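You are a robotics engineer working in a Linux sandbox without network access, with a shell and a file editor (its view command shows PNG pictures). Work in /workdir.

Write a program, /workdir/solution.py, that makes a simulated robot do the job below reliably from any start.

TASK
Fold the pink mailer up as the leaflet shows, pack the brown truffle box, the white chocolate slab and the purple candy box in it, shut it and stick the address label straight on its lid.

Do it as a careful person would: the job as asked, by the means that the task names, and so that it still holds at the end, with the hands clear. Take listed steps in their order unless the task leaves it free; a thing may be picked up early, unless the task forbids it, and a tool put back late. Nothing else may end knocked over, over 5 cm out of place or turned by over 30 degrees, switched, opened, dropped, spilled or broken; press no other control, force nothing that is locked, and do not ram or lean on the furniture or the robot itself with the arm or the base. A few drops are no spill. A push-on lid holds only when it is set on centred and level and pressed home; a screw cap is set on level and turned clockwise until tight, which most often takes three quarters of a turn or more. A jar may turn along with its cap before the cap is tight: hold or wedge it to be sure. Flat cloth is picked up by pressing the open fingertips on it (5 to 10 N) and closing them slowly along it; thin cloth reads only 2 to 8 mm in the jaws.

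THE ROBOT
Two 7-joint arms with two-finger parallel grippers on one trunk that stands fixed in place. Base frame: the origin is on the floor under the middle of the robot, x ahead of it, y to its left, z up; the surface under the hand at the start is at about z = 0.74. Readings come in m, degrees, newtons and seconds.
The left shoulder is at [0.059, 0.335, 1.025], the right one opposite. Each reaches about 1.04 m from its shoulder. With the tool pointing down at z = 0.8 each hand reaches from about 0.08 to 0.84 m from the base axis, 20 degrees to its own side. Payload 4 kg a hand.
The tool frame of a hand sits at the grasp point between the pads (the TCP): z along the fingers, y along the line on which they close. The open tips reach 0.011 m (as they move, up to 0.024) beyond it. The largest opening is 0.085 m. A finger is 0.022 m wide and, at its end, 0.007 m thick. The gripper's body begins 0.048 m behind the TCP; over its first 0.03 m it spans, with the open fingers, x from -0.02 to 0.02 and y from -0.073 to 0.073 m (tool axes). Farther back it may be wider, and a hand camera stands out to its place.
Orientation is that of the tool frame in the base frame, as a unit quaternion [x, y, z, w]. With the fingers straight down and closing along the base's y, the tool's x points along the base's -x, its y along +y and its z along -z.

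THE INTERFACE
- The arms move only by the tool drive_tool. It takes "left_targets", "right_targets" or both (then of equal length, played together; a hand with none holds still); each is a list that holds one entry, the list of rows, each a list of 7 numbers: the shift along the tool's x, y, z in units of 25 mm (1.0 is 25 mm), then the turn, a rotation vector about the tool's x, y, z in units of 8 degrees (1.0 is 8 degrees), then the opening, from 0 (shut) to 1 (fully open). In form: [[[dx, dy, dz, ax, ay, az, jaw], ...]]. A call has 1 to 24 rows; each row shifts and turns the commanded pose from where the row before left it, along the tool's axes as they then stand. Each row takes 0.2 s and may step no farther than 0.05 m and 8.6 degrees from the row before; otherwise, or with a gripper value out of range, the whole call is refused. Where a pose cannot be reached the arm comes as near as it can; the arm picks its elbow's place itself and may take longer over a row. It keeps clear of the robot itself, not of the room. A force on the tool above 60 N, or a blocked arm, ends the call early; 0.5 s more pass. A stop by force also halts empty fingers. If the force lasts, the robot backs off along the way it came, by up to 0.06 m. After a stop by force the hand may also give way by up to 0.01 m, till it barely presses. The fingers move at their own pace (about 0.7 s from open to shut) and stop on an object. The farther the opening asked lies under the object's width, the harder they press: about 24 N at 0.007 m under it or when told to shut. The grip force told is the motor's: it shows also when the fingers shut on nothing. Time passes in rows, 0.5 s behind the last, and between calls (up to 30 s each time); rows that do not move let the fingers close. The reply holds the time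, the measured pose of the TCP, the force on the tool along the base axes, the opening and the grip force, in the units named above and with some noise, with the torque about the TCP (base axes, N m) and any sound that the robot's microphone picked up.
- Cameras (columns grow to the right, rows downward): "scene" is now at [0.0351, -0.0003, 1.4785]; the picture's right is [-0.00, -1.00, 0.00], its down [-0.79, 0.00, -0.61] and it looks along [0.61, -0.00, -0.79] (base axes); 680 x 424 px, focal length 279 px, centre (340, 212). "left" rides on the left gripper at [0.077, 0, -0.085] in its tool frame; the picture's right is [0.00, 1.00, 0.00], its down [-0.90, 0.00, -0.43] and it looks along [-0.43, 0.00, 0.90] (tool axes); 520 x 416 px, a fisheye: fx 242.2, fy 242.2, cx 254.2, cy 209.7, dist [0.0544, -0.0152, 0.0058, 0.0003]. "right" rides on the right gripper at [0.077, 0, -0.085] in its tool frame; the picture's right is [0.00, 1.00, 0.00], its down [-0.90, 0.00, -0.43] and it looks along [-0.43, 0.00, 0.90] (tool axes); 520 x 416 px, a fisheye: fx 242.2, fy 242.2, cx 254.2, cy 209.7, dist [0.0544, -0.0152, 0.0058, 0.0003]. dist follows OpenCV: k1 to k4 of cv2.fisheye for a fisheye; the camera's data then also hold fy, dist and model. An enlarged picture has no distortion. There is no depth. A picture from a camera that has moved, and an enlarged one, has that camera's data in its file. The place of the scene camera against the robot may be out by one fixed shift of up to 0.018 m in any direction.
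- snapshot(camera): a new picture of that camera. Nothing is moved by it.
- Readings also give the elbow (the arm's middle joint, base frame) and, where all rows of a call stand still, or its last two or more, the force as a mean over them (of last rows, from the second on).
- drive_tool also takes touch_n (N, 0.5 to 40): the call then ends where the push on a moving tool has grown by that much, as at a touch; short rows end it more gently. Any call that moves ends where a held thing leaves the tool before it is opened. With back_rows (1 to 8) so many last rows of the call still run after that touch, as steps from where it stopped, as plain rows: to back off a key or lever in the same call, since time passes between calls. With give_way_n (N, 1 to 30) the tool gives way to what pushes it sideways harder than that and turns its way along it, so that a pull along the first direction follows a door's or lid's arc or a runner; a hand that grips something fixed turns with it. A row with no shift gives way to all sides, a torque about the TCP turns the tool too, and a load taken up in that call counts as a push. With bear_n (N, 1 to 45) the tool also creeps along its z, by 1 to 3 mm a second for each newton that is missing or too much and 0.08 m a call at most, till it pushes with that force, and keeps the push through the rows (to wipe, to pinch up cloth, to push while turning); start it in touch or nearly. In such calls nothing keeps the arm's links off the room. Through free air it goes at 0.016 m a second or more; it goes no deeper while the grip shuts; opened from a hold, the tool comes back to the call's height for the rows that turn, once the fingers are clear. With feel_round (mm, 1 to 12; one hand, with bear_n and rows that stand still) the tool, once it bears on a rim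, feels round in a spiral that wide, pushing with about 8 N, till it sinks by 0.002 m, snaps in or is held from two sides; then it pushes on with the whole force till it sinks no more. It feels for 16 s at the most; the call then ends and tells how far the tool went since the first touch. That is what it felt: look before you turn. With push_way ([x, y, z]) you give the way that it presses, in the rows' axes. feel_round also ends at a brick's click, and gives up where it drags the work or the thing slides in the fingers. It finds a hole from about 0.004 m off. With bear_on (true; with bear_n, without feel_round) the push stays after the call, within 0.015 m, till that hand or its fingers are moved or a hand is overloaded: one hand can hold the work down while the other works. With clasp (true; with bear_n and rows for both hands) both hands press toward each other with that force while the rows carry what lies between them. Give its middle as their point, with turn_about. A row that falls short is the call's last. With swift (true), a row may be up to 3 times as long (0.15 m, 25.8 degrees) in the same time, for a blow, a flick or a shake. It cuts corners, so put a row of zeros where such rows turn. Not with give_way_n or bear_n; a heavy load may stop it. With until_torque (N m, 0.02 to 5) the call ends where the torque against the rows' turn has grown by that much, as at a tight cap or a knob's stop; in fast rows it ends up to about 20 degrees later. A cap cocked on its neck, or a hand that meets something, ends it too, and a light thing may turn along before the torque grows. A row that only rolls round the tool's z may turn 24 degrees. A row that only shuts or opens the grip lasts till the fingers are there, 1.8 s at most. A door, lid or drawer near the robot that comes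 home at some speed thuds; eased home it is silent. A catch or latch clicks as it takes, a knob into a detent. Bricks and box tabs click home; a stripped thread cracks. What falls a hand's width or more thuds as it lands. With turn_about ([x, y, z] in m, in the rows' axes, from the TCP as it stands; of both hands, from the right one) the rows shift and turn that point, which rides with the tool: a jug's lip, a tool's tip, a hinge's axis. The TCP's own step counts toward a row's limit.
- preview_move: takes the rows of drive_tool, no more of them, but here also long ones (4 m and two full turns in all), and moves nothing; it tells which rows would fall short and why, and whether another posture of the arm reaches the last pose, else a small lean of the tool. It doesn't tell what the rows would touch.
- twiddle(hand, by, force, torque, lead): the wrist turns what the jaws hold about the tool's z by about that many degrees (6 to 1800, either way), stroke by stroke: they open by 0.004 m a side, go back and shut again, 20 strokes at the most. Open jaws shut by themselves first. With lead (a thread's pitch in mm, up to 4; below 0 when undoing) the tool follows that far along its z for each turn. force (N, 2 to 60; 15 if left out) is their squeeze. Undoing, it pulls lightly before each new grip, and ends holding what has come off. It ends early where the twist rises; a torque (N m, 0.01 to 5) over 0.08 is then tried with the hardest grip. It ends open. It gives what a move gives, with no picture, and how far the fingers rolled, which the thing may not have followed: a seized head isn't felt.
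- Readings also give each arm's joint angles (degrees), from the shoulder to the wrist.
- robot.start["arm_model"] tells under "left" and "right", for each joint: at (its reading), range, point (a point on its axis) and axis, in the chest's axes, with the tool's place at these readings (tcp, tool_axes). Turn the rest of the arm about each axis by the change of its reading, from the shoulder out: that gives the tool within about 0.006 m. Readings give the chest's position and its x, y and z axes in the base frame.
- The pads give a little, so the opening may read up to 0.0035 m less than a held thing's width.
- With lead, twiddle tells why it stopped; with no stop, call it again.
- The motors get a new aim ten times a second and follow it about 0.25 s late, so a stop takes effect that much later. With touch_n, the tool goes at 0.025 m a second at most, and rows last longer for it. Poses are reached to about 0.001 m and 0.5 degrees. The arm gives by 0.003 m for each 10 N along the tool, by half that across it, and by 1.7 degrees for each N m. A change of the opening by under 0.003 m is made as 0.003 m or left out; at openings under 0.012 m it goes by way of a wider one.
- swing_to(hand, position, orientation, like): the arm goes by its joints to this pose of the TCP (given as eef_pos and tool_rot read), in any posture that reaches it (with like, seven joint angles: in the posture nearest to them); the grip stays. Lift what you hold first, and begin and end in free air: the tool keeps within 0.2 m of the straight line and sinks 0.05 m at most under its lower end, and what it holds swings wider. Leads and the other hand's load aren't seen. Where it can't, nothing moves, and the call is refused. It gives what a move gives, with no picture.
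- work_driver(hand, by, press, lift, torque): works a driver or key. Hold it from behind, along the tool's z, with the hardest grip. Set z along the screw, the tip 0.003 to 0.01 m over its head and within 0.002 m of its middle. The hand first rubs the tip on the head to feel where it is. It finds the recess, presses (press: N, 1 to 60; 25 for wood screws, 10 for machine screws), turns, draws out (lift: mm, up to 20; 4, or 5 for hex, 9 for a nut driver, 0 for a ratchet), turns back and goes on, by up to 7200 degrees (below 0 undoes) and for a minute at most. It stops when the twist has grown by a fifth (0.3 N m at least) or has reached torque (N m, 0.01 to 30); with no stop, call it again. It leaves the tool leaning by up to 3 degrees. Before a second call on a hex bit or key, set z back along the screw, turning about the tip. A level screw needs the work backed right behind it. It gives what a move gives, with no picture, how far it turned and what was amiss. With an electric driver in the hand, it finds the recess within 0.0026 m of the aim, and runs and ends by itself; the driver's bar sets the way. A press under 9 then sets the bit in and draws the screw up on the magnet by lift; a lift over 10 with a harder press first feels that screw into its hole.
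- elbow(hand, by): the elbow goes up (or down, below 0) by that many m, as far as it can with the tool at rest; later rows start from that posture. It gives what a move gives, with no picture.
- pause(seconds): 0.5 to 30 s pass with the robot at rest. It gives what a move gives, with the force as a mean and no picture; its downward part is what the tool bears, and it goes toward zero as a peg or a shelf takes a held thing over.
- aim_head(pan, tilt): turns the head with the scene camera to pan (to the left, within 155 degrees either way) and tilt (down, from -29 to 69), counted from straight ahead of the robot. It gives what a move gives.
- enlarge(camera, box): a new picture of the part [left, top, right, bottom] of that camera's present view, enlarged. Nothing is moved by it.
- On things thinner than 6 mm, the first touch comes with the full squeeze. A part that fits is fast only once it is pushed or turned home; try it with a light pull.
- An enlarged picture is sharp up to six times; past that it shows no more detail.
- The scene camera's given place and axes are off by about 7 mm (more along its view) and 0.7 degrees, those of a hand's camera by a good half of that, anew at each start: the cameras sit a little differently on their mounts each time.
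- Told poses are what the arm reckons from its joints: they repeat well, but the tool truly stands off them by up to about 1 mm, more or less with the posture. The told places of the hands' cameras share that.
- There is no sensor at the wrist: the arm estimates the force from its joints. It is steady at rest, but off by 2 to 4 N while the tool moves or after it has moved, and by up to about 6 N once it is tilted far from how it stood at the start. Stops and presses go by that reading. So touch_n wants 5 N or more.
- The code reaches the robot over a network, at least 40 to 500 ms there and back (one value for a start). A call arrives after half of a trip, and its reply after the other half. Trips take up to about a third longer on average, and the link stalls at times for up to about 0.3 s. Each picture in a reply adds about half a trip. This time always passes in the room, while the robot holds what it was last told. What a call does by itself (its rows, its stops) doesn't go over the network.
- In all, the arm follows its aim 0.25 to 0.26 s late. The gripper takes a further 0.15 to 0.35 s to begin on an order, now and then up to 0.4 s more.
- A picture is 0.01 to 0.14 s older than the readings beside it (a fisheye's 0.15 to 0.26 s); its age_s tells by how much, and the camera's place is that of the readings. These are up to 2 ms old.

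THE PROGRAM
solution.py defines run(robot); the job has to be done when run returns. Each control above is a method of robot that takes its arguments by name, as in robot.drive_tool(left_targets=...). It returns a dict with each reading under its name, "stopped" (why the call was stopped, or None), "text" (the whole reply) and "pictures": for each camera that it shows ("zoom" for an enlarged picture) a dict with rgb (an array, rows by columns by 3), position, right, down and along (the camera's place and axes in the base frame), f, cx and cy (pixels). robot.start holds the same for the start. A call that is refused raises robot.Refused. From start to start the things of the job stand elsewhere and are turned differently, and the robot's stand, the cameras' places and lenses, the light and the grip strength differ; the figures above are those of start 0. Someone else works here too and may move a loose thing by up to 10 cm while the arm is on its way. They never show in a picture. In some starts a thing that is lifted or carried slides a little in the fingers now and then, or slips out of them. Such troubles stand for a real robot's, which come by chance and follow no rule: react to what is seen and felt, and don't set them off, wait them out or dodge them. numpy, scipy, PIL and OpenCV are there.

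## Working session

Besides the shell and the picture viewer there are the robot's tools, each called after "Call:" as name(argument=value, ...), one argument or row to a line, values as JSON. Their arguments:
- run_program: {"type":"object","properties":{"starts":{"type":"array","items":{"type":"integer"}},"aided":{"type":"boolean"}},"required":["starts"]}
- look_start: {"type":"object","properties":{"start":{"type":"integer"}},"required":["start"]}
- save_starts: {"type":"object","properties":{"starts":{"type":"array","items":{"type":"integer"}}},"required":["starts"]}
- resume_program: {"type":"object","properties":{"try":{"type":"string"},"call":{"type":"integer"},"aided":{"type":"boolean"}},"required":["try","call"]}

Start 0 reads:
clock: 0.0
left_eef_pos: [0.4936, 0.2274, 1.035]
left_tool_rot: [-0.001, 1.0, 0.0, -0.001]
left_contact_force: [0.0, 0.0, 0.0]
left_moment: [0.0, 0.0, 0.0]
left_gripper_width: 0.0853
left_gripper_force: 0.0
left_joint angles: [-12.1, 24.1, -38.1, 83.5, 14.8, 77.7, 153.2]
left_elbow: [0.2229, 0.372, 1.411]
right_eef_pos: [0.4433, -0.1228, 1.0488]
right_tool_rot: [0.0, 1.0, 0.0, 0.0]
right_contact_force: [0.0, 0.0, 0.0]
right_moment: [0.0, 0.0, 0.0]
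right_gripper_width: 0.0853
right_gripper_force: 0.1
right_joint angles: [1.6, 22.3, -39.4, 83.6, 14.2, 79.2, 138.6]
right_elbow: [0.216, -0.333, 1.416]
chest position: [-0.0001, 0.0001, 1.0249]
chest axes: [[1.0, 0.0004, 0.0], [-0.0004, 1.0, 0.0], [0.0, 0.0, 1.0]]
head pan, tilt: [-0.2, 52.1]
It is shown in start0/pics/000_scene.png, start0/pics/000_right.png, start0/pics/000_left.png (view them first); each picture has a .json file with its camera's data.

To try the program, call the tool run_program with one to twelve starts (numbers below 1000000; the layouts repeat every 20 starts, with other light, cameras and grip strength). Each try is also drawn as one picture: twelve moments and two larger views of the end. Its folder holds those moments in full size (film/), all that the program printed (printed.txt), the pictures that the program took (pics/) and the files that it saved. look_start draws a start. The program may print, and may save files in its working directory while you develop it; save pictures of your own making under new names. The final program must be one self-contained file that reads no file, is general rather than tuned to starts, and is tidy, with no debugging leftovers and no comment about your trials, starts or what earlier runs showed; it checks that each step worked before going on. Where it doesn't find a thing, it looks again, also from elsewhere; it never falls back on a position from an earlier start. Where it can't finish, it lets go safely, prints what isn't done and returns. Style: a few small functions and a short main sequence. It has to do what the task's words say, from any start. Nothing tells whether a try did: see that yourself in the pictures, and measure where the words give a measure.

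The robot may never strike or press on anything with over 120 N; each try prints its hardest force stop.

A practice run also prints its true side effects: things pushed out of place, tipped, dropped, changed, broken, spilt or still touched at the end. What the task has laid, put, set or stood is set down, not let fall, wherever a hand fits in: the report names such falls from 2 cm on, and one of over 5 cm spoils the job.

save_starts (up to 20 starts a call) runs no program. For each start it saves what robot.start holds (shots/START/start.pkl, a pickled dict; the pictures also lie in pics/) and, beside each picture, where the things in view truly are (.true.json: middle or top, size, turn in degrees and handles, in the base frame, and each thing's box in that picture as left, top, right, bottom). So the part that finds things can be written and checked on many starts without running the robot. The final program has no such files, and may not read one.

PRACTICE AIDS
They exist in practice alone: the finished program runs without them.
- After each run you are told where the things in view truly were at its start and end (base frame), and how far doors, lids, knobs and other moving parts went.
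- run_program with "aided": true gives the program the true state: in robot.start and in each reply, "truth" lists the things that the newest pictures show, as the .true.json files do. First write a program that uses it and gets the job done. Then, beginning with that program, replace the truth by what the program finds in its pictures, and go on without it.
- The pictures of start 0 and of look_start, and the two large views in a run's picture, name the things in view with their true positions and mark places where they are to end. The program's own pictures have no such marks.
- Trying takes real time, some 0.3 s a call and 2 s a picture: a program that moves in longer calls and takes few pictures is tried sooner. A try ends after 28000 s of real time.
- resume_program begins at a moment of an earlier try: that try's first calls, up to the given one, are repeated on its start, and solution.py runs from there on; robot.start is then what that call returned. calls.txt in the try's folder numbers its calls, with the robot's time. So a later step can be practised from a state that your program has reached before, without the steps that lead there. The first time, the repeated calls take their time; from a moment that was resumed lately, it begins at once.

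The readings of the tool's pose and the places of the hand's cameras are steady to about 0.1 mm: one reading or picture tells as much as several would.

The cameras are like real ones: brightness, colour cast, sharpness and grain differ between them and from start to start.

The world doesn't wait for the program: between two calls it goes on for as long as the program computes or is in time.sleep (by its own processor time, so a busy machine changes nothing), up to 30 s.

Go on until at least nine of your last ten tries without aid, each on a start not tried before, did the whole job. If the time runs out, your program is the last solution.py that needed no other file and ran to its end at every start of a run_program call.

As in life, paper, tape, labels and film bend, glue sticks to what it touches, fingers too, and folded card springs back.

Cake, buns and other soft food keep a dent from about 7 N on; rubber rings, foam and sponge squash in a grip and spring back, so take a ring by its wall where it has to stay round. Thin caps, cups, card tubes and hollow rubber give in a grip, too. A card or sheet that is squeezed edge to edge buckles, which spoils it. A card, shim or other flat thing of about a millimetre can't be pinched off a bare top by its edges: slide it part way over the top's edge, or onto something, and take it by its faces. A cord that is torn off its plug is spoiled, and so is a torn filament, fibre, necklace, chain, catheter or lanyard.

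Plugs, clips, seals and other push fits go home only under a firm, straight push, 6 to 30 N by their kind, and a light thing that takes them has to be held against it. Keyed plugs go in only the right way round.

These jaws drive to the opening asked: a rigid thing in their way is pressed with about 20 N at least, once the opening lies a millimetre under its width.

```bash
cd /workdir; ls -laR . | head -50; cat start0/pics/*.json; nproc; free -g
```

```text
.:
total 16
drwxr-xr-x  4 agent agent 4096 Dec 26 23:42 .
drwxr-xr-x 22 root  root  4096 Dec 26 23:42 ..
drwxr-xr-x  2 agent agent 4096 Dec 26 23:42 pics
drwxr-xr-x  3 agent agent 4096 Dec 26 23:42 start0

./pics:
total 8
drwxr-xr-x 2 agent agent 4096 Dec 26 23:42 .
drwxr-xr-x 4 agent agent 4096 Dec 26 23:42 ..

./start0:
total 12
drwxr-xr-x 3 agent agent 4096 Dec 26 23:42 .
drwxr-xr-x 4 agent agent 4096 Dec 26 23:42 ..
drwxr-xr-x 2 agent agent 4096 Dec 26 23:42 pics

./start0/pics:
total 1092
drwxr-xr-x 2 agent agent   4096 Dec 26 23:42 .
drwxr-xr-x 3 agent agent   4096 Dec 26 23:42 ..
-rw-r--r-- 1 agent agent    271 Jan  1  1970 000_left.json
-rw-r--r-- 1 agent agent 320383 Jan  1  1970 000_left.png
-rw-r--r-- 1 agent agent    272 Jan  1  1970 000_right.json
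-rw-r--r-- 1 agent agent 319072 Jan  1  1970 000_right.png
-rw-r--r-- 1 agent agent    196 Jan  1  1970 000_scene.json
-rw-r--r-- 1 agent agent 451408 Jan  1  1970 000_scene.png
{"position": [0.4159, 0.2278, 1.1197], "right": [-0.0016, 1.0, -0.0015], "down": [0.9033, 0.0021, 0.429], "along": [0.429, -0.0007, -0.9033], "f": 242.2, "cx": 254.2, "cy": 209.7, "fy": 242.2, "dist": [0.0544, -0.0152, 0.0058, 0.0003], "model": "fisheye", "age_s": 0.185}{"position": [0.3667, -0.1231, 1.1335], "right": [-0.0014, 1.0, -0.0009], "down": [0.9021, 0.0017, 0.4314], "along": [0.4314, -0.0003, -0.9021], "f": 242.2, "cx": 254.2, "cy": 209.7, "fy": 242.2, "dist": [0.0544, -0.0152, 0.0058, 0.0003], "model": "fisheye", "age_s": 0.2}{"position": [0.0351, -0.0003, 1.4785], "right": [-0.0032, -1.0, 0.0], "down": [-0.7891, 0.0025, -0.6142], "along": [0.6142, -0.002, -0.7891], "f": 278.8, "cx": 340.0, "cy": 212.0, "age_s": 0.034}2
               total        used        free      shared  buff/cache   available
Mem:               3           0           3           0           0           3
Swap:              0           0           0
```

View /workdir/start0/pics/000_scene.png

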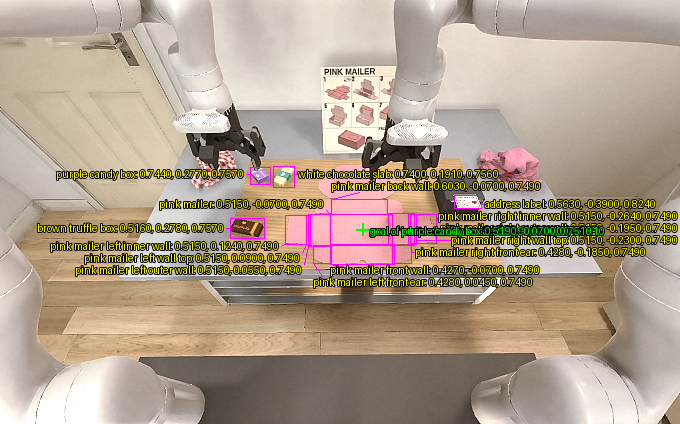

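View /workdir/start0/pics/000_right.png

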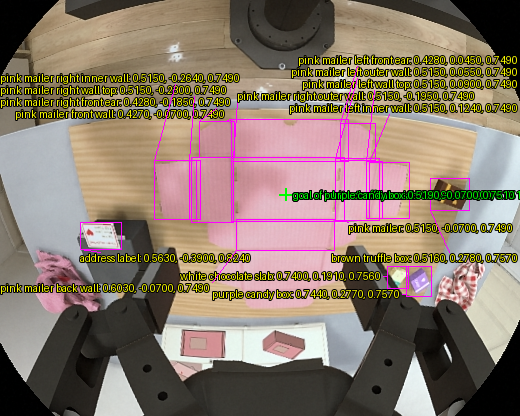

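View /workdir/start0/pics/000_left.png

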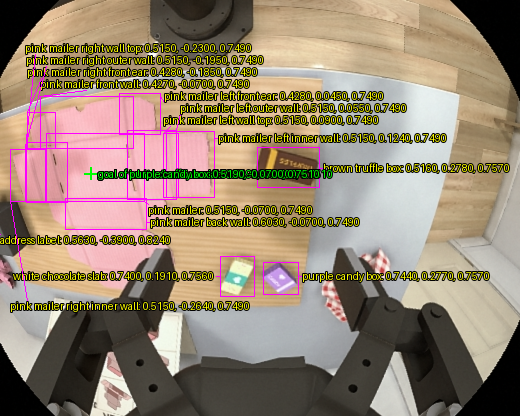

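Call:
save_starts(
  starts=[0,1,2,3,4,5,6,7,8,9,10,11,12,13,14,15,16,17,18,19],
)

```text
shots/0: start.pkl, pics/000_scene.true.json, pics/000_right.true.json, pics/000_left.true.json
shots/1: start.pkl, pics/000_scene.true.json, pics/000_right.true.json, pics/000_left.true.json
shots/2: start.pkl, pics/000_scene.true.json, pics/000_right.true.json, pics/000_left.true.json
shots/3: start.pkl, pics/000_scene.true.json, pics/000_right.true.json, pics/000_left.true.json
shots/4: start.pkl, pics/000_scene.true.json, pics/000_right.true.json, pics/000_left.true.json
shots/5: start.pkl, pics/000_scene.true.json, pics/000_right.true.json, pics/000_left.true.json
shots/6: start.pkl, pics/000_scene.true.json, pics/000_right.true.json, pics/000_left.true.json
shots/7: start.pkl, pics/000_scene.true.json, pics/000_right.true.json, pics/000_left.true.json
shots/8: start.pkl, pics/000_scene.true.json, pics/000_right.true.json, pics/000_left.true.json
shots/9: start.pkl, pics/000_scene.true.json, pics/000_right.true.json, pics/000_left.true.json
shots/10: start.pkl, pics/000_scene.true.json, pics/000_right.true.json, pics/000_left.true.json
shots/11: start.pkl, pics/000_scene.true.json, pics/000_right.true.json, pics/000_left.true.json
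shots/12: start.pkl, pics/000_scene.true.json, pics/000_right.true.json, pics/000_left.true.json
shots/13: start.pkl, pics/000_scene.true.json, pics/000_right.true.json, pics/000_left.true.json
shots/14: start.pkl, pics/000_scene.true.json, pics/000_right.true.json, pics/000_left.true.json
shots/15: start.pkl, pics/000_scene.true.json, pics/000_right.true.json, pics/000_left.true.json
shots/16: start.pkl, pics/000_scene.true.json, pics/000_right.true.json, pics/000_left.true.json
shots/17: start.pkl, pics/000_scene.true.json, pics/000_right.true.json, pics/000_left.true.json
shots/18: start.pkl, pics/000_scene.true.json, pics/000_right.true.json, pics/000_left.true.json
shots/19: start.pkl, pics/000_scene.true.json, pics/000_right.true.json, pics/000_left.true.json
```

```bash
cd /workdir; ls -R shots | head -30; cat shots/0/pics/*scene.true.json; python3 -c "import cv2, scipy, numpy; print(cv2.__version__, scipy.__version__, numpy.__version__)"; pip list 2>/dev/null
```

```text
shots:
0
1
10
11
12
13
14
15
16
17
18
19
2
3
4
5
6
7
8
9

shots/0:
pics
start.pkl

shots/0/pics:
000_left.json
000_left.png
000_left.true.json
{"time_s": 0.0, "things": [{"name": "pink mailer", "centre": [0.515, -0.07, 0.749], "size": [0.186, 0.113, 0.003], "yaw": -90.0, "tilt": 0, "foot_top_z": [0.748, 0.751], "box": [330, 214, 392, 245]}, {"name": "brown truffle box", "centre": [0.516, 0.278, 0.757], "size": [0.09, 0.04, 0.019], "yaw": -104.0, "tilt": 0, "foot_top_z": [0.748, 0.767], "box": [230, 218, 264, 238]}, {"name": "pink mailer inside", "top": [0.519, -0.07, 0.751], "size": [0.142, 0.086], "yaw": -90.0}, {"name": "white chocolate slab", "centre": [0.74, 0.191, 0.756], "size": [0.085, 0.04, 0.016], "yaw": -23.0, "tilt": 0, "foot_top_z": [0.748, 0.764], "box": [273, 166, 294, 187]}, {"name":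 "purple candy box", "centre": [0.744, 0.277, 0.757], "size": [0.06, 0.042, 0.019], "yaw": 39.0, "tilt": 0, "foot_top_z": [0.748, 0.767], "box": [250, 167, 270, 184]}, {"name": "address label", "centre": [0.563, -0.39, 0.824], "size": [0.07, 0.05, 0.0], "yaw": -90.0, "tilt": 0, "foot_top_z": [0.823, 0.824], "box": [454, 195, 481, 208]}, {"name": "pink mailer front wall", "centre": [0.427, -0.07, 0.749], "moves": "turns", "axis": [0.0, 1.0, 0.0], "pivot": [0.459, -0.07, 0.749], "now": 0.0, "shut_open": [90.0, 0.0], "box": [330, 244, 394, 264]}, {"name": "pink mailer left inner wall", "centre": [0.515, 0.124, 0.749], "handles": [[0.515, 0.148, 0.749]], "moves": "turns", "axis": [1.0, 0.0, 0.0], "pivot": [0.515, 0.093, 0.749], "now": -0.0, "shut_open": [90.0, 0.0], "box": [285, 215, 308, 244]}, {"name": "pink mailer right front ear", "centre": [0.428, -0.185, 0.749], "handles": [[0.432, -0.204, 0.749]], "moves": "turns", "axis": [-1.0, 0.0, 0.0], "pivot": [0.426, -0.16, 0.749], "now": -0.0, "shut_open": [90.0, 0.0], "box": [392, 245, 411, 263]}, {"name": "pink mailer right outer wall", "centre": [0.515, -0.195, 0.749], "moves": "turns", "axis": [-1.0, 0.0, 0.0], "pivot": [0.515, -0.163, 0.749], "now": 0.0, "shut_open": [90.0, 0.0], "box": [388, 213, 414, 245]}, {"name": "pink mailer left wall top", "centre": [0.515, 0.09, 0.749], "moves": "turns", "axis": [1.0, 0.0, 0.0], "pivot": [0.515, 0.087, 0.749], "now": -0.0, "shut_open": [90.0, 0.0], "box": [306, 215, 310, 244]}, {"name": "pink mailer right wall top", "centre": [0.515, -0.23, 0.749], "moves": "turns", "axis": [-1.0, 0.0, 0.0], "pivot": [0.515, -0.226, 0.749], "now": -0.0, "shut_open": [90.0, 0.0], "box": [408, 214, 416, 244]}, {"name": "pink mailer left outer wall", "centre": [0.515, 0.055, 0.749], "moves": "turns",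 "axis": [1.0, 0.0, 0.0], "pivot": [0.515, 0.023, 0.749], "now": 0.0, "shut_open": [90.0, 0.0], "box": [308, 214, 330, 246]}, {"name": "pink mailer right inner wall", "centre": [0.515, -0.264, 0.749], "handles": [[0.515, -0.287, 0.749]], "moves": "turns", "axis": [-1.0, 0.0, 0.0], "pivot": [0.515, -0.233, 0.749], "now": -0.0, "shut_open": [90.0, 0.0], "box": [410, 214, 436, 243]}, {"name": "pink mailer left front ear", "centre": [0.428, 0.045, 0.749], "handles": [[0.432, 0.065, 0.749]], "moves": "turns", "axis": [1.0, 0.0, 0.0], "pivot": [0.426, 0.02, 0.749], "now": -0.0, "shut_open": [90.0, 0.0], "box": [313, 245, 331, 263]}, {"name": "pink mailer back wall", "centre": [0.603, -0.07, 0.749], "moves": "turns", "axis": [0.0, -1.0, 0.0], "pivot": [0.572, -0.07, 0.749], "now": -0.0, "shut_open": [90.0, 0.0], "box": [331, 199, 387, 214]}]}4.12.0 1.16.1 2.3.5
```

```bash
cd /workdir; python3 - <<'E'
import json,pickle
for s in range(20):
    T={}
    for c in ['scene','left','right']:
        for t in json.load(open(f'shots/{s}/pics/000_{c}.true.json'))['things']:
            T.setdefault(t['name'],t)
    print('--',s)
    for n in ['pink mailer','pink mailer inside','brown truffle box','white chocolate slab','purple candy box','address label']:
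        t=T.get(n)
        if t: print('  ',n,t.get('centre',t.get('top')),t['size'],t['yaw'],t.get('foot_top_z'))
    print('  ',[n for n in T if 'mailer' not in n])
d=pickle.load(open('shots/0/start.pkl','rb'))
for k,v in d.items():
    if k!='pictures': print(k,v)
E
```

```text
-- 0
   pink mailer [0.515, -0.07, 0.749] [0.186, 0.113, 0.003] -90.0 [0.748, 0.751]
   pink mailer inside [0.519, -0.07, 0.751] [0.142, 0.086] -90.0 None
   brown truffle box [0.516, 0.278, 0.757] [0.09, 0.04, 0.019] -104.0 [0.748, 0.767]
   white chocolate slab [0.74, 0.191, 0.756] [0.085, 0.04, 0.016] -23.0 [0.748, 0.764]
   purple candy box [0.744, 0.277, 0.757] [0.06, 0.042, 0.019] 39.0 [0.748, 0.767]
   address label [0.563, -0.39, 0.824] [0.07, 0.05, 0.0] -90.0 [0.823, 0.824]
   ['brown truffle box', 'white chocolate slab', 'purple candy box', 'address label']
-- 1
   pink mailer [0.512, -0.006, 0.749] [0.186, 0.113, 0.003] 139.0 [0.748, 0.751]
   pink mailer inside [0.509, -0.009, 0.751] [0.142, 0.086] 139.0 None
   brown truffle box [0.329, 0.265, 0.757] [0.09, 0.04, 0.019] -128.0 [0.748, 0.767]
   white chocolate slab [0.459, 0.252, 0.756] [0.085, 0.04, 0.016] -139.0 [0.748, 0.764]
   purple candy box [0.589, 0.342, 0.757] [0.06, 0.042, 0.019] 131.0 [0.748, 0.767]
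   address label [0.463, -0.34, 0.824] [0.07, 0.05, 0.0] -90.0 [0.823, 0.824]
   ['brown truffle box', 'white chocolate slab', 'purple candy box', 'address label', 'parcel board']
-- 2
   pink mailer [0.515, -0.07, 0.749] [0.186, 0.113, 0.003] -90.0 [0.748, 0.751]
   pink mailer inside [0.519, -0.07, 0.751] [0.142, 0.086] -90.0 None
   brown truffle box [0.588, 0.251, 0.757] [0.09, 0.04, 0.019] 85.0 [0.748, 0.767]
   white chocolate slab [0.424, 0.239, 0.756] [0.085, 0.04, 0.016] -162.0 [0.748, 0.764]
   purple candy box [0.726, 0.225, 0.757] [0.06, 0.042, 0.019] -26.0 [0.748, 0.767]
   address label [0.563, -0.39, 0.824] [0.07, 0.05, 0.0] -90.0 [0.823, 0.824]
   ['brown truffle box', 'white chocolate slab', 'purple candy box', 'address label', 'parcel board']
-- 3
   pink mailer [0.415, -0.12, 0.749] [0.186, 0.113, 0.003] -90.0 [0.748, 0.751]
   pink mailer inside [0.419, -0.12, 0.751] [0.142, 0.086] -90.0 None
   brown truffle box [0.339, 0.172, 0.757] [0.09, 0.04, 0.019] 94.0 [0.748, 0.767]
   white chocolate slab [0.629, 0.175, 0.756] [0.085, 0.04, 0.016] 21.0 [0.748, 0.764]
   purple candy box [0.425, 0.246, 0.757] [0.06, 0.042, 0.019] 91.0 [0.748, 0.767]
   address label [0.463, -0.44, 0.824] [0.07, 0.05, 0.0] -90.0 [0.823, 0.824]
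   ['brown truffle box', 'white chocolate slab', 'purple candy box', 'address label', 'parcel board']
-- 4
   pink mailer [0.465, -0.02, 0.749] [0.186, 0.113, 0.003] -90.0 [0.748, 0.751]
   pink mailer inside [0.469, -0.02, 0.751] [0.142, 0.086] -90.0 None
   brown truffle box [0.53, 0.318, 0.757] [0.09, 0.04, 0.019] -133.0 [0.748, 0.767]
   white chocolate slab [0.688, 0.226, 0.756] [0.085, 0.04, 0.016] 98.0 [0.748, 0.764]
   purple candy box [0.64, 0.358, 0.757] [0.06, 0.042, 0.019] 137.0 [0.748, 0.767]
   address label [0.513, -0.34, 0.824] [0.07, 0.05, 0.0] -90.0 [0.823, 0.824]
   ['brown truffle box', 'white chocolate slab', 'purple candy box', 'address label', 'label feeder', 'parcel board']
-- 5
   pink mailer [0.444, -0.004, 0.749] [0.186, 0.113, 0.003] -55.0 [0.748, 0.751]
   pink mailer inside [0.447, -0.002, 0.751] [0.142, 0.086] -55.0 None
   brown truffle box [0.341, 0.3, 0.757] [0.09, 0.04, 0.019] 160.0 [0.748, 0.767]
   white chocolate slab [0.49, 0.341, 0.756] [0.085, 0.04, 0.016] 120.0 [0.748, 0.764]
   purple candy box [0.613, 0.343, 0.757] [0.06, 0.042, 0.019] 141.0 [0.748, 0.767]
   address label [0.463, -0.34, 0.824] [0.07, 0.05, 0.0] -90.0 [0.823, 0.824]
   ['brown truffle box', 'white chocolate slab', 'purple candy box', 'address label', 'parcel board', 'label feeder']
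-- 6
   pink mailer [0.415, -0.02, 0.749] [0.186, 0.113, 0.003] -90.0 [0.748, 0.751]
   pink mailer inside [0.419, -0.02, 0.751] [0.142, 0.086] -90.0 None
   brown truffle box [0.648, 0.333, 0.757] [0.09, 0.04, 0.019] 59.0 [0.748, 0.767]
   white chocolate slab [0.507, 0.316, 0.756] [0.085, 0.04, 0.016] 74.0 [0.748, 0.764]
   purple candy box [0.401, 0.367, 0.757] [0.06, 0.042, 0.019] -123.0 [0.748, 0.767]
   address label [0.463, -0.34, 0.824] [0.07, 0.05, 0.0] -90.0 [0.823, 0.824]
   ['brown truffle box', 'white chocolate slab', 'purple candy box', 'address label', 'parcel board', 'label feeder']
-- 7
   pink mailer [0.415, -0.02, 0.749] [0.186, 0.113, 0.003] -90.0 [0.748, 0.751]
   pink mailer inside [0.419, -0.02, 0.751] [0.142, 0.086] -90.0 None
   brown truffle box [0.345, 0.344, 0.757] [0.09, 0.04, 0.019] -25.0 [0.748, 0.767]
   white chocolate slab [0.477, 0.354, 0.756] [0.085, 0.04, 0.016] 89.0 [0.748, 0.764]
   purple candy box [0.488, 0.261, 0.757] [0.06, 0.042, 0.019] -34.0 [0.748, 0.767]
   address label [0.463, -0.34, 0.824] [0.07, 0.05, 0.0] -90.0 [0.823, 0.824]
   ['brown truffle box', 'white chocolate slab', 'purple candy box', 'address label', 'parcel board', 'label feeder']
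-- 8
   pink mailer [0.481, 0.013, 0.749] [0.186, 0.113, 0.003] -71.0 [0.748, 0.751]
   pink mailer inside [0.485, 0.014, 0.751] [0.142, 0.086] -71.0 None
   brown truffle box [0.469, 0.418, 0.757] [0.09, 0.04, 0.019] -83.0 [0.748, 0.767]
   white chocolate slab [0.54, 0.345, 0.756] [0.085, 0.04, 0.016] -94.0 [0.748, 0.764]
   purple candy box [0.646, 0.378, 0.757] [0.06, 0.042, 0.019] -51.0 [0.748, 0.767]
   address label [0.513, -0.29, 0.824] [0.07, 0.05, 0.0] -90.0 [0.823, 0.824]
   ['brown truffle box', 'white chocolate slab', 'purple candy box', 'address label']
-- 9
   pink mailer [0.549, -0.051, 0.749] [0.186, 0.113, 0.003] 0.0 [0.748, 0.751]
   pink mailer inside [0.549, -0.047, 0.751] [0.142, 0.086] 0.0 None
   brown truffle box [0.639, 0.343, 0.757] [0.09, 0.04, 0.019] 98.0 [0.748, 0.767]
   white chocolate slab [0.476, 0.308, 0.756] [0.085, 0.04, 0.016] -105.0 [0.748, 0.764]
   purple candy box [0.374, 0.26, 0.757] [0.06, 0.042, 0.019] 17.0 [0.748, 0.767]
   address label [0.513, -0.34, 0.824] [0.07, 0.05, 0.0] -90.0 [0.823, 0.824]
   ['brown truffle box', 'white chocolate slab', 'purple candy box', 'address label', 'parcel board', 'label feeder']
-- 10
   pink mailer [0.465, -0.02, 0.749] [0.186, 0.113, 0.003] -90.0 [0.748, 0.751]
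   pink mailer inside [0.469, -0.02, 0.751] [0.142, 0.086] -90.0 None
   brown truffle box [0.5, 0.337, 0.757] [0.09, 0.04, 0.019] -109.0 [0.748, 0.767]
   white chocolate slab [0.599, 0.275, 0.756] [0.085, 0.04, 0.016] 13.0 [0.748, 0.764]
   purple candy box [0.373, 0.308, 0.757] [0.06, 0.042, 0.019] 60.0 [0.748, 0.767]
   address label [0.513, -0.34, 0.824] [0.07, 0.05, 0.0] -90.0 [0.823, 0.824]
   ['brown truffle box', 'white chocolate slab', 'purple candy box', 'address label', 'parcel board']
-- 11
   pink mailer [0.426, -0.143, 0.749] [0.186, 0.113, 0.003] -50.0 [0.748, 0.751]
   pink mailer inside [0.429, -0.14, 0.751] [0.142, 0.086] -50.0 None
   brown truffle box [0.445, 0.264, 0.757] [0.09, 0.04, 0.019] 51.0 [0.748, 0.767]
   white chocolate slab [0.294, 0.257, 0.756] [0.085, 0.04, 0.016] -83.0 [0.748, 0.764]
   purple candy box [0.598, 0.162, 0.757] [0.06, 0.042, 0.019] 147.0 [0.748, 0.767]
   address label [0.413, -0.44, 0.824] [0.07, 0.05, 0.0] -90.0 [0.823, 0.824]
   ['brown truffle box', 'white chocolate slab', 'purple candy box', 'address label', 'parcel board']
-- 12
   pink mailer [0.415, 0.03, 0.749] [0.186, 0.113, 0.003] -90.0 [0.748, 0.751]
   pink mailer inside [0.419, 0.03, 0.751] [0.142, 0.086] -90.0 None
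   brown truffle box [0.351, 0.334, 0.757] [0.09, 0.04, 0.019] -172.0 [0.748, 0.767]
   white chocolate slab [0.53, 0.333, 0.756] [0.085, 0.04, 0.016] 127.0 [0.748, 0.764]
   purple candy box [0.631, 0.392, 0.757] [0.06, 0.042, 0.019] -67.0 [0.748, 0.767]
   address label [0.463, -0.29, 0.824] [0.07, 0.05, 0.0] -90.0 [0.823, 0.824]
   ['brown truffle box', 'white chocolate slab', 'purple candy box', 'address label', 'parcel board']
-- 13
   pink mailer [0.493, 0.034, 0.749] [0.186, 0.113, 0.003] -104.0 [0.748, 0.751]
   pink mailer inside [0.497, 0.033, 0.751] [0.142, 0.086] -104.0 None
   brown truffle box [0.411, 0.318, 0.757] [0.09, 0.04, 0.019] -84.0 [0.748, 0.767]
   white chocolate slab [0.492, 0.4, 0.756] [0.085, 0.04, 0.016] 102.0 [0.748, 0.764]
   purple candy box [0.583, 0.355, 0.757] [0.06, 0.042, 0.019] -116.0 [0.748, 0.767]
   address label [0.521, -0.291, 0.824] [0.07, 0.05, 0.0] -89.0 [0.823, 0.824]
   ['brown truffle box', 'white chocolate slab', 'purple candy box', 'address label']
-- 14
   pink mailer [0.393, -0.07, 0.749] [0.186, 0.113, 0.003] -70.0 [0.748, 0.751]
   pink mailer inside [0.397, -0.068, 0.751] [0.142, 0.086] -70.0 None
   brown truffle box [0.298, 0.215, 0.757] [0.09, 0.04, 0.019] 148.0 [0.748, 0.767]
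   white chocolate slab [0.455, 0.206, 0.756] [0.085, 0.04, 0.016] 161.0 [0.748, 0.764]
   purple candy box [0.548, 0.308, 0.757] [0.06, 0.042, 0.019] 22.0 [0.748, 0.767]
   address label [0.413, -0.39, 0.824] [0.07, 0.05, 0.0] -90.0 [0.823, 0.824]
   ['brown truffle box', 'white chocolate slab', 'purple candy box', 'address label', 'parcel board', 'label feeder']
-- 15
   pink mailer [0.513, -0.005, 0.749] [0.186, 0.113, 0.003] -101.0 [0.748, 0.751]
   pink mailer inside [0.517, -0.006, 0.751] [0.142, 0.086] -101.0 None
   brown truffle box [0.562, 0.281, 0.757] [0.09, 0.04, 0.019] 8.0 [0.748, 0.767]
   white chocolate slab [0.656, 0.334, 0.756] [0.085, 0.04, 0.016] -84.0 [0.748, 0.764]
   purple candy box [0.367, 0.314, 0.757] [0.06, 0.042, 0.019] -38.0 [0.748, 0.767]
   address label [0.518, -0.326, 0.824] [0.07, 0.05, 0.0] -90.0 [0.823, 0.824]
   ['brown truffle box', 'white chocolate slab', 'purple candy box', 'address label', 'parcel board']
-- 16
   pink mailer [0.515, -0.02, 0.749] [0.186, 0.113, 0.003] -90.0 [0.748, 0.751]
   pink mailer inside [0.519, -0.02, 0.751] [0.142, 0.086] -90.0 None
   brown truffle box [0.476, 0.357, 0.757] [0.09, 0.04, 0.019] 15.0 [0.748, 0.767]
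   white chocolate slab [0.472, 0.258, 0.756] [0.085, 0.04, 0.016] -88.0 [0.748, 0.764]
   purple candy box [0.756, 0.256, 0.757] [0.06, 0.042, 0.019] 23.0 [0.748, 0.767]
   address label [0.563, -0.34, 0.824] [0.07, 0.05, 0.0] -90.0 [0.823, 0.824]
   ['brown truffle box', 'white chocolate slab', 'purple candy box', 'address label', 'label feeder']
-- 17
   pink mailer [0.509, -0.042, 0.749] [0.186, 0.113, 0.003] -31.0 [0.748, 0.751]
   pink mailer inside [0.511, -0.039, 0.751] [0.142, 0.086] -31.0 None
   brown truffle box [0.383, 0.231, 0.757] [0.09, 0.04, 0.019] 97.0 [0.748, 0.767]
   white chocolate slab [0.483, 0.36, 0.756] [0.085, 0.04, 0.016] 67.0 [0.748, 0.764]
   purple candy box [0.594, 0.341, 0.757] [0.06, 0.042, 0.019] 38.0 [0.748, 0.767]
   address label [0.463, -0.34, 0.824] [0.07, 0.05, 0.0] -90.0 [0.823, 0.824]
   ['brown truffle box', 'white chocolate slab', 'purple candy box', 'address label', 'label feeder', 'parcel board']
-- 18
   pink mailer [0.415, -0.02, 0.749] [0.186, 0.113, 0.003] -90.0 [0.748, 0.751]
   pink mailer inside [0.419, -0.02, 0.751] [0.142, 0.086] -90.0 None
   brown truffle box [0.588, 0.259, 0.757] [0.09, 0.04, 0.019] -90.0 [0.748, 0.767]
   white chocolate slab [0.55, 0.359, 0.756] [0.085, 0.04, 0.016] -143.0 [0.748, 0.764]
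   purple candy box [0.652, 0.23, 0.757] [0.06, 0.042, 0.019] 101.0 [0.748, 0.767]
   address label [0.463, -0.34, 0.824] [0.07, 0.05, 0.0] -90.0 [0.823, 0.824]
   ['brown truffle box', 'white chocolate slab', 'purple candy box', 'address label', 'parcel board']
-- 19
   pink mailer [0.589, -0.028, 0.749] [0.186, 0.113, 0.003] -150.0 [0.748, 0.751]
   pink mailer inside [0.591, -0.031, 0.751] [0.142, 0.086] -150.0 None
   brown truffle box [0.62, 0.182, 0.757] [0.09, 0.04, 0.019] -171.0 [0.748, 0.767]
   white chocolate slab [0.416, 0.208, 0.756] [0.085, 0.04, 0.016] 63.0 [0.748, 0.764]
   purple candy box [0.716, 0.26, 0.757] [0.06, 0.042, 0.019] 149.0 [0.748, 0.767]
   address label [0.563, -0.44, 0.824] [0.07, 0.05, 0.0] -90.0 [0.823, 0.824]
   ['brown truffle box', 'white chocolate slab', 'purple candy box', 'address label', 'parcel board']
stopped None
text clock: 0.0
left_eef_pos: [0.4936, 0.2274, 1.035]
left_tool_rot: [-0.001, 1.0, 0.0, -0.001]
left_contact_force: [0.0, 0.0, 0.0]
left_moment: [0.0, 0.0, 0.0]
left_gripper_width: 0.0853
left_gripper_force: 0.0
left_joint angles: [-12.1, 24.1, -38.1, 83.5, 14.8, 77.7, 153.2]
left_elbow: [0.2229, 0.372, 1.411]
right_eef_pos: [0.4433, -0.1228, 1.0488]
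right_tool_rot: [0.0, 1.0, 0.0, 0.0]
right_contact_force: [0.0, 0.0, 0.0]
right_moment: [0.0, 0.0, 0.0]
right_gripper_width: 0.0853
right_gripper_force: 0.1
right_joint angles: [1.6, 22.3, -39.4, 83.6, 14.2, 79.2, 138.6]
right_elbow: [0.216, -0.333, 1.416]
chest position: [-0.0001, 0.0001, 1.0249]
chest axes: [[1.0, 0.0004, 0.0], [-0.0004, 1.0, 0.0], [0.0, 0.0, 1.0]]
head pan, tilt: [-0.2, 52.1]
clock 0.0
left_eef_pos [0.4936, 0.2274, 1.035]
left_tool_rot [-0.001, 1.0, 0.0, -0.001]
left_contact_force [0.0, 0.0, 0.0]
left_moment [0.0, 0.0, 0.0]
left_gripper_width 0.0853
left_gripper_force 0.0
left_joint angles [-12.1, 24.1, -38.1, 83.5, 14.8, 77.7, 153.2]
left_elbow [0.2229, 0.372, 1.411]
right_eef_pos [0.4433, -0.1228, 1.0488]
right_tool_rot [0.0, 1.0, 0.0, 0.0]
right_contact_force [0.0, 0.0, 0.0]
right_moment [0.0, 0.0, 0.0]
right_gripper_width 0.0853
right_gripper_force 0.1
right_joint angles [1.6, 22.3, -39.4, 83.6, 14.2, 79.2, 138.6]
right_elbow [0.216, -0.333, 1.416]
chest position [-0.0001, 0.0001, 1.0249]
chest axes [[1.0, 0.0004, 0.0], [-0.0004, 1.0, 0.0], [0.0, 0.0, 1.0]]
head pan, tilt [-0.2, 52.1]
arm_model {'left': {'at': [-12.1, 24.07, -38.12, 83.48, 14.84, 77.69, 153.16], 'range': [[-175.0, 175.0], [-126.0, 126.0], [-175.0, 175.0], [2.0, 145.0], [-175.0, 175.0], [-117.0, 117.0], [-175.0, 175.0]], 'point': [[0.06, 0.33, -0.1284], [0.0589, 0.3353, 0.0], [0.1414, 0.3595, 0.1921], [0.2229, 0.3718, 0.3858], [0.4021, 0.2743, 0.3426], [0.4943, 0.2275, 0.3198], [0.4938, 0.2272, 0.1523]], 'axis': [[0.0, 0.0, -1.0], [-0.2095, 0.9778, 0.0], [0.3988, 0.0855, 0.9131], [0.3863, 0.8873, -0.2518], [0.8716, -0.4405, -0.215], [0.4507, 0.8927, -0.0017], [-0.0024, -0.0007, -1.0]], 'slides': [False, False, False, False, False, False, False], 'tcp': [0.4935, 0.2271, 0.0103], 'tool_axes':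 [[-1.0, -0.001, 0.0024], [-0.001, 1.0, -0.0007], [-0.0024, -0.0007, -1.0]]}, 'right': {'at': [1.55, 22.26, -39.36, 83.59, 14.16, 79.17, 138.55], 'range': [[-175.0, 175.0], [-126.0, 126.0], [-175.0, 175.0], [2.0, 145.0], [-175.0, 175.0], [-117.0, 117.0], [-175.0, 175.0]], 'point': [[0.06, -0.33, -0.1284], [0.0601, -0.3354, 0.0], [0.14, -0.3396, 0.1947], [0.2158, -0.3326, 0.3909], [0.3653, -0.1922, 0.3533], [0.4432, -0.1232, 0.3334], [0.4431, -0.123, 0.1659]], 'axis': [[0.0, 0.0, 1.0], [-0.0271, 0.9996, 0.0], [-0.3787, -0.0103, -0.9254], [-0.6076, 0.757, 0.2403], [-0.736, -0.6504, 0.1878], [-0.6622, 0.7493, 0.0001], [0.0001, -0.0001, 1.0]], 'slides': [False, False, False, False, False, False, False], 'tcp': [0.443, -0.123, 0.0239], 'tool_axes': [[-1.0, -0.0004, 0.0001], [-0.0004, 1.0, 0.0001], [-0.0001, 0.0001, -1.0]]}}
```

```bash
cd /workdir; python3 - <<'E'
import cv2,numpy as np
ims=[cv2.imread(f'shots/{s}/pics/000_scene.png') for s in range(20)]
for k in range(0,20,6):
    g=ims[k:k+6]
    while len(g)<6: g.append(np.zeros_like(ims[0]))
    cv2.imwrite(f'pics/all{k}.png',np.vstack([np.hstack(g[i:i+2]) for i in (0,2,4)]))
E
```

```text
(no output)
```

View /workdir/pics/all0.png

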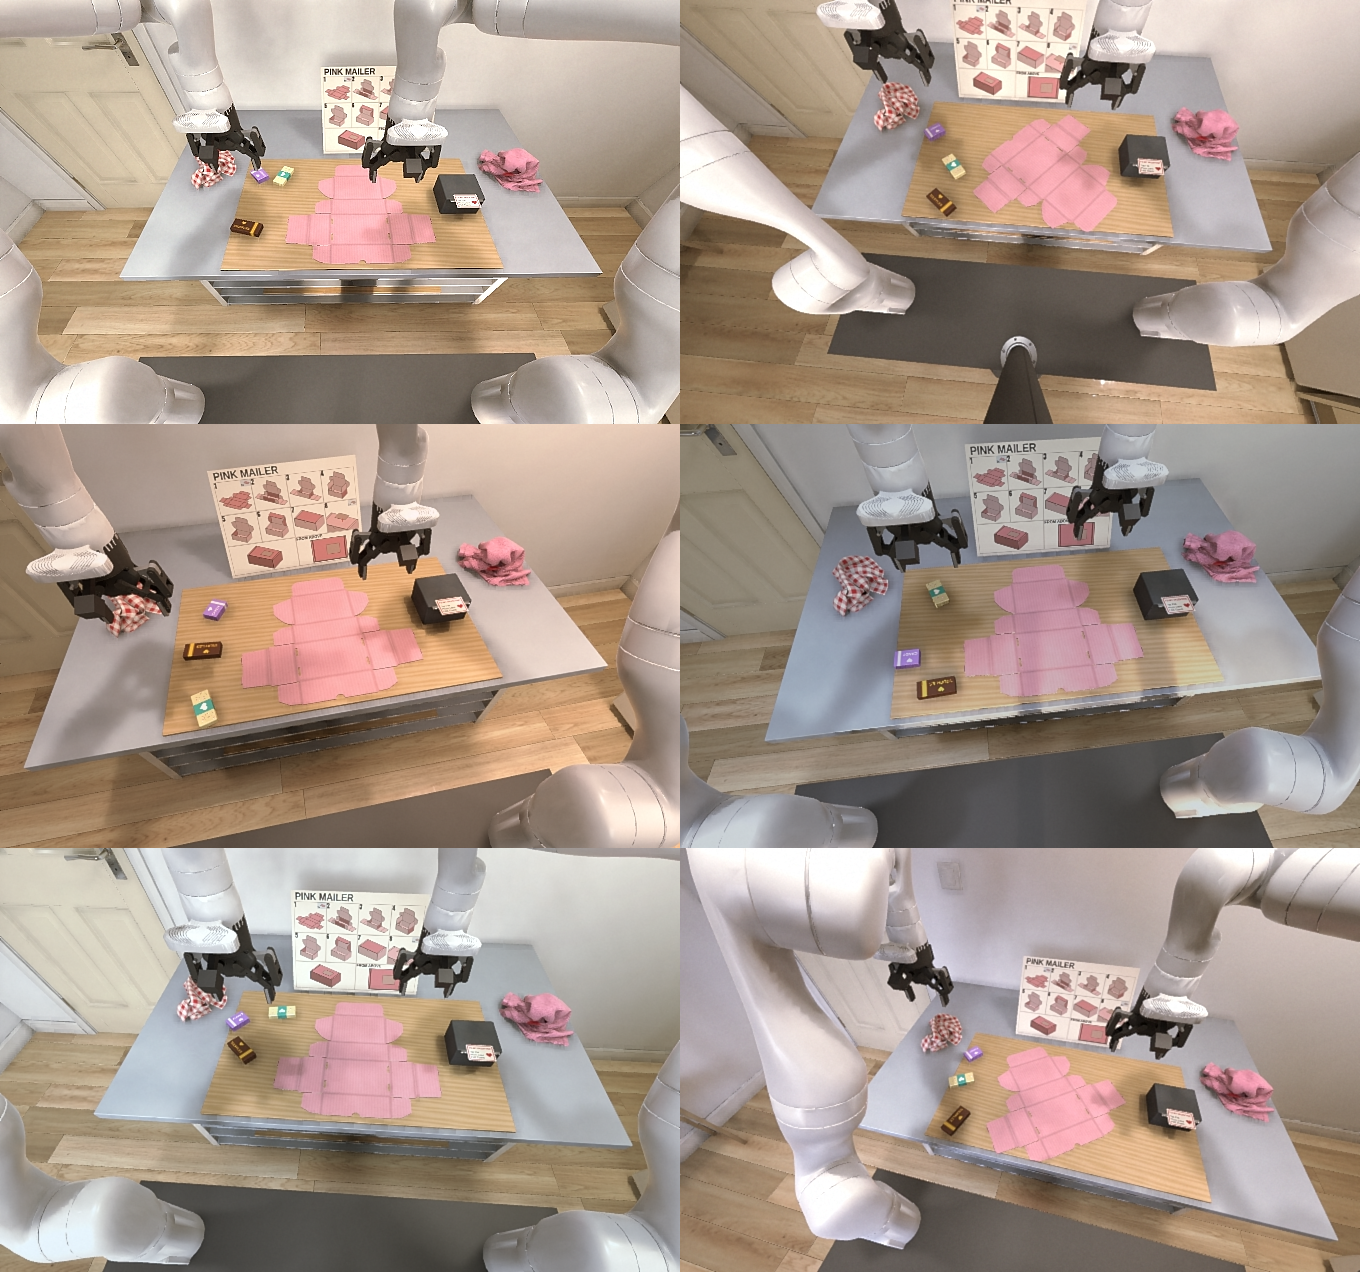

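View /workdir/pics/all6.png

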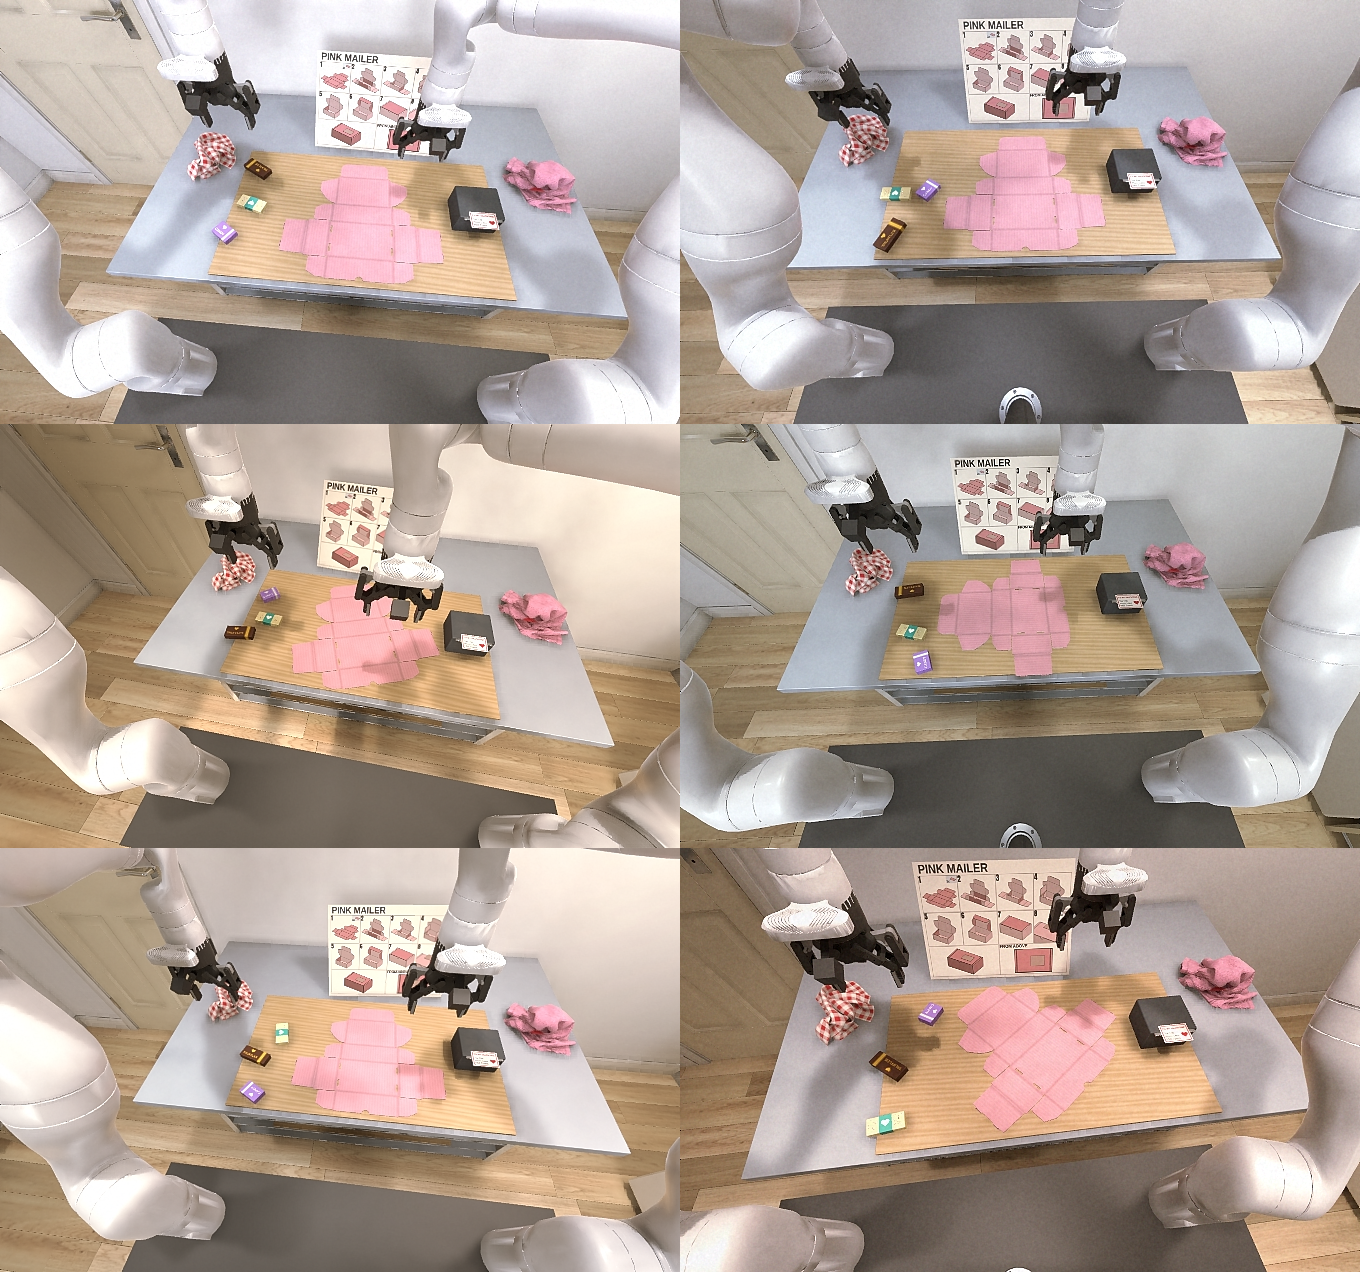

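View /workdir/pics/all12.png

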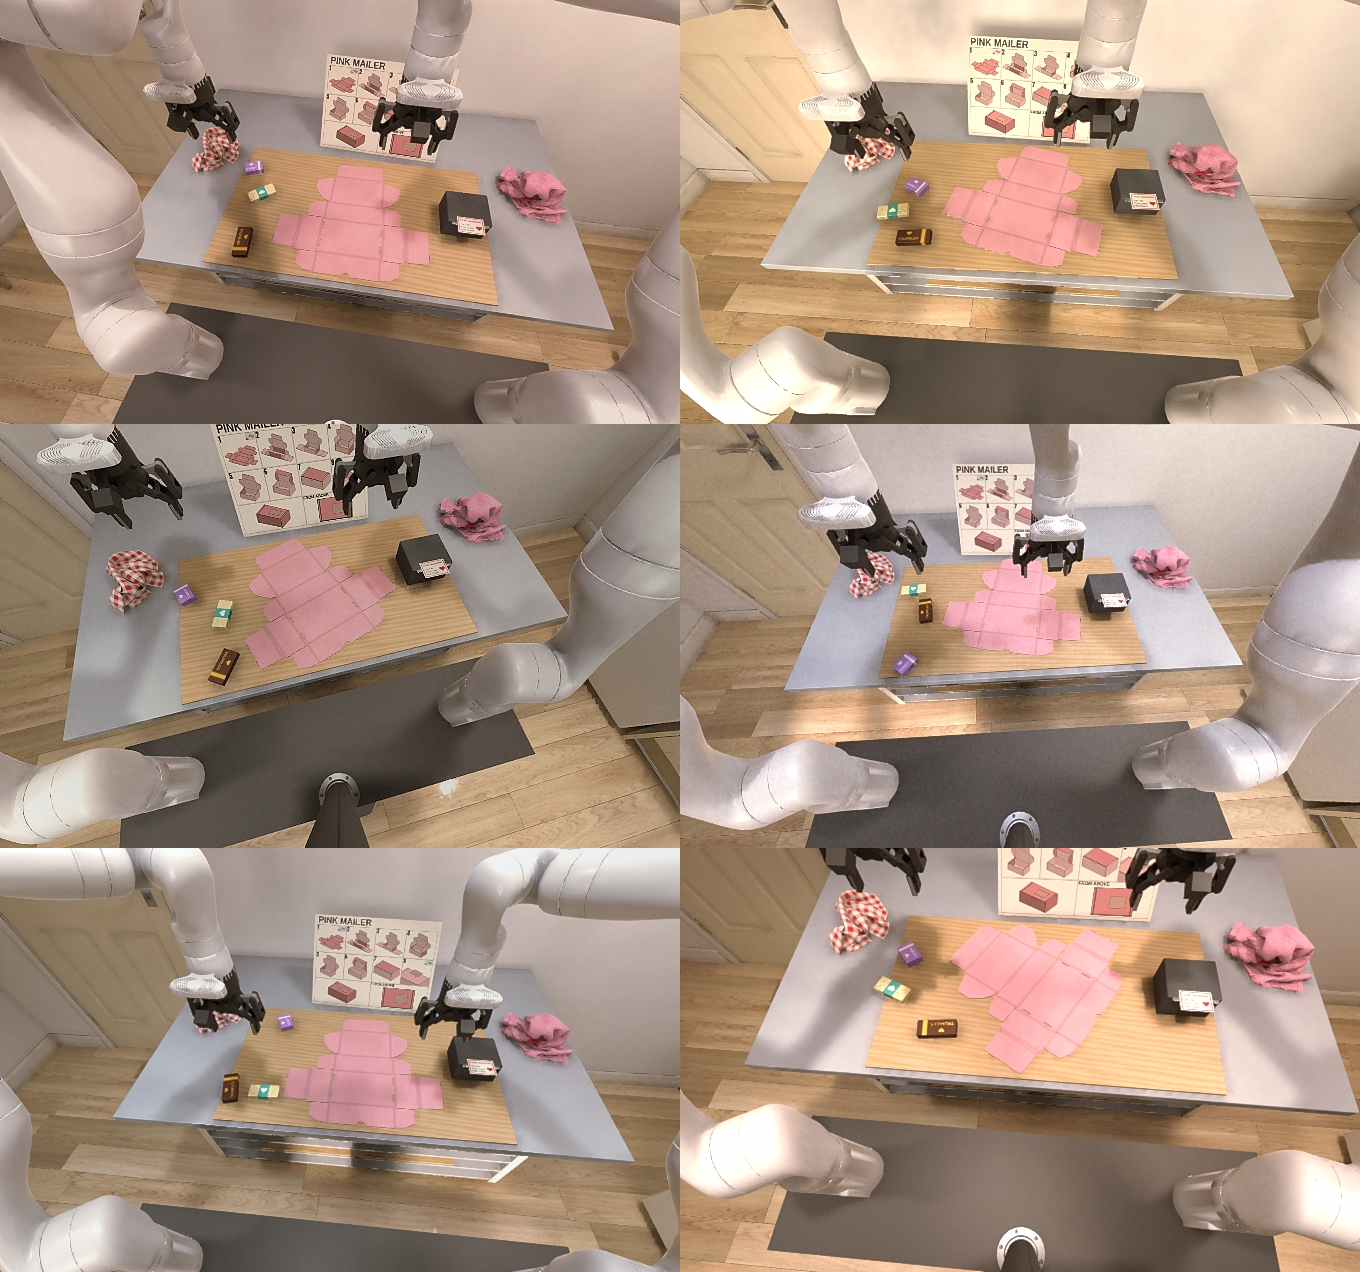

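```bash
cd /workdir; cat > solution.py <<'E'
import json, pickle, numpy as np, cv2
def run(robot):
    def save(n,p):
        cv2.imwrite(n+'.png',p['rgb'][:,:,::-1])
    print(json.dumps(robot.start.get('truth'))[:6000])
    r=robot.enlarge(camera='scene',box=[285,35,430,150]); print(r['text'])
    r=robot.enlarge(camera='scene',box=[290,45,360,100])
    r=robot.enlarge(camera='scene',box=[345,45,415,100])
    r=robot.enlarge(camera='scene',box=[290,70,360,125])
    r=robot.enlarge(camera='scene',box=[345,70,415,125])
    r=robot.enlarge(camera='scene',box=[265,140,450,275])
    r=robot.enlarge(camera='scene',box=[430,160,520,230])
    print([k for k in r]); print(r['pictures'].keys(), {k:v for k,v in r['pictures']['zoom'].items() if k!='rgb'})
    print(dir(robot))
E
```

```text
(no output)
```

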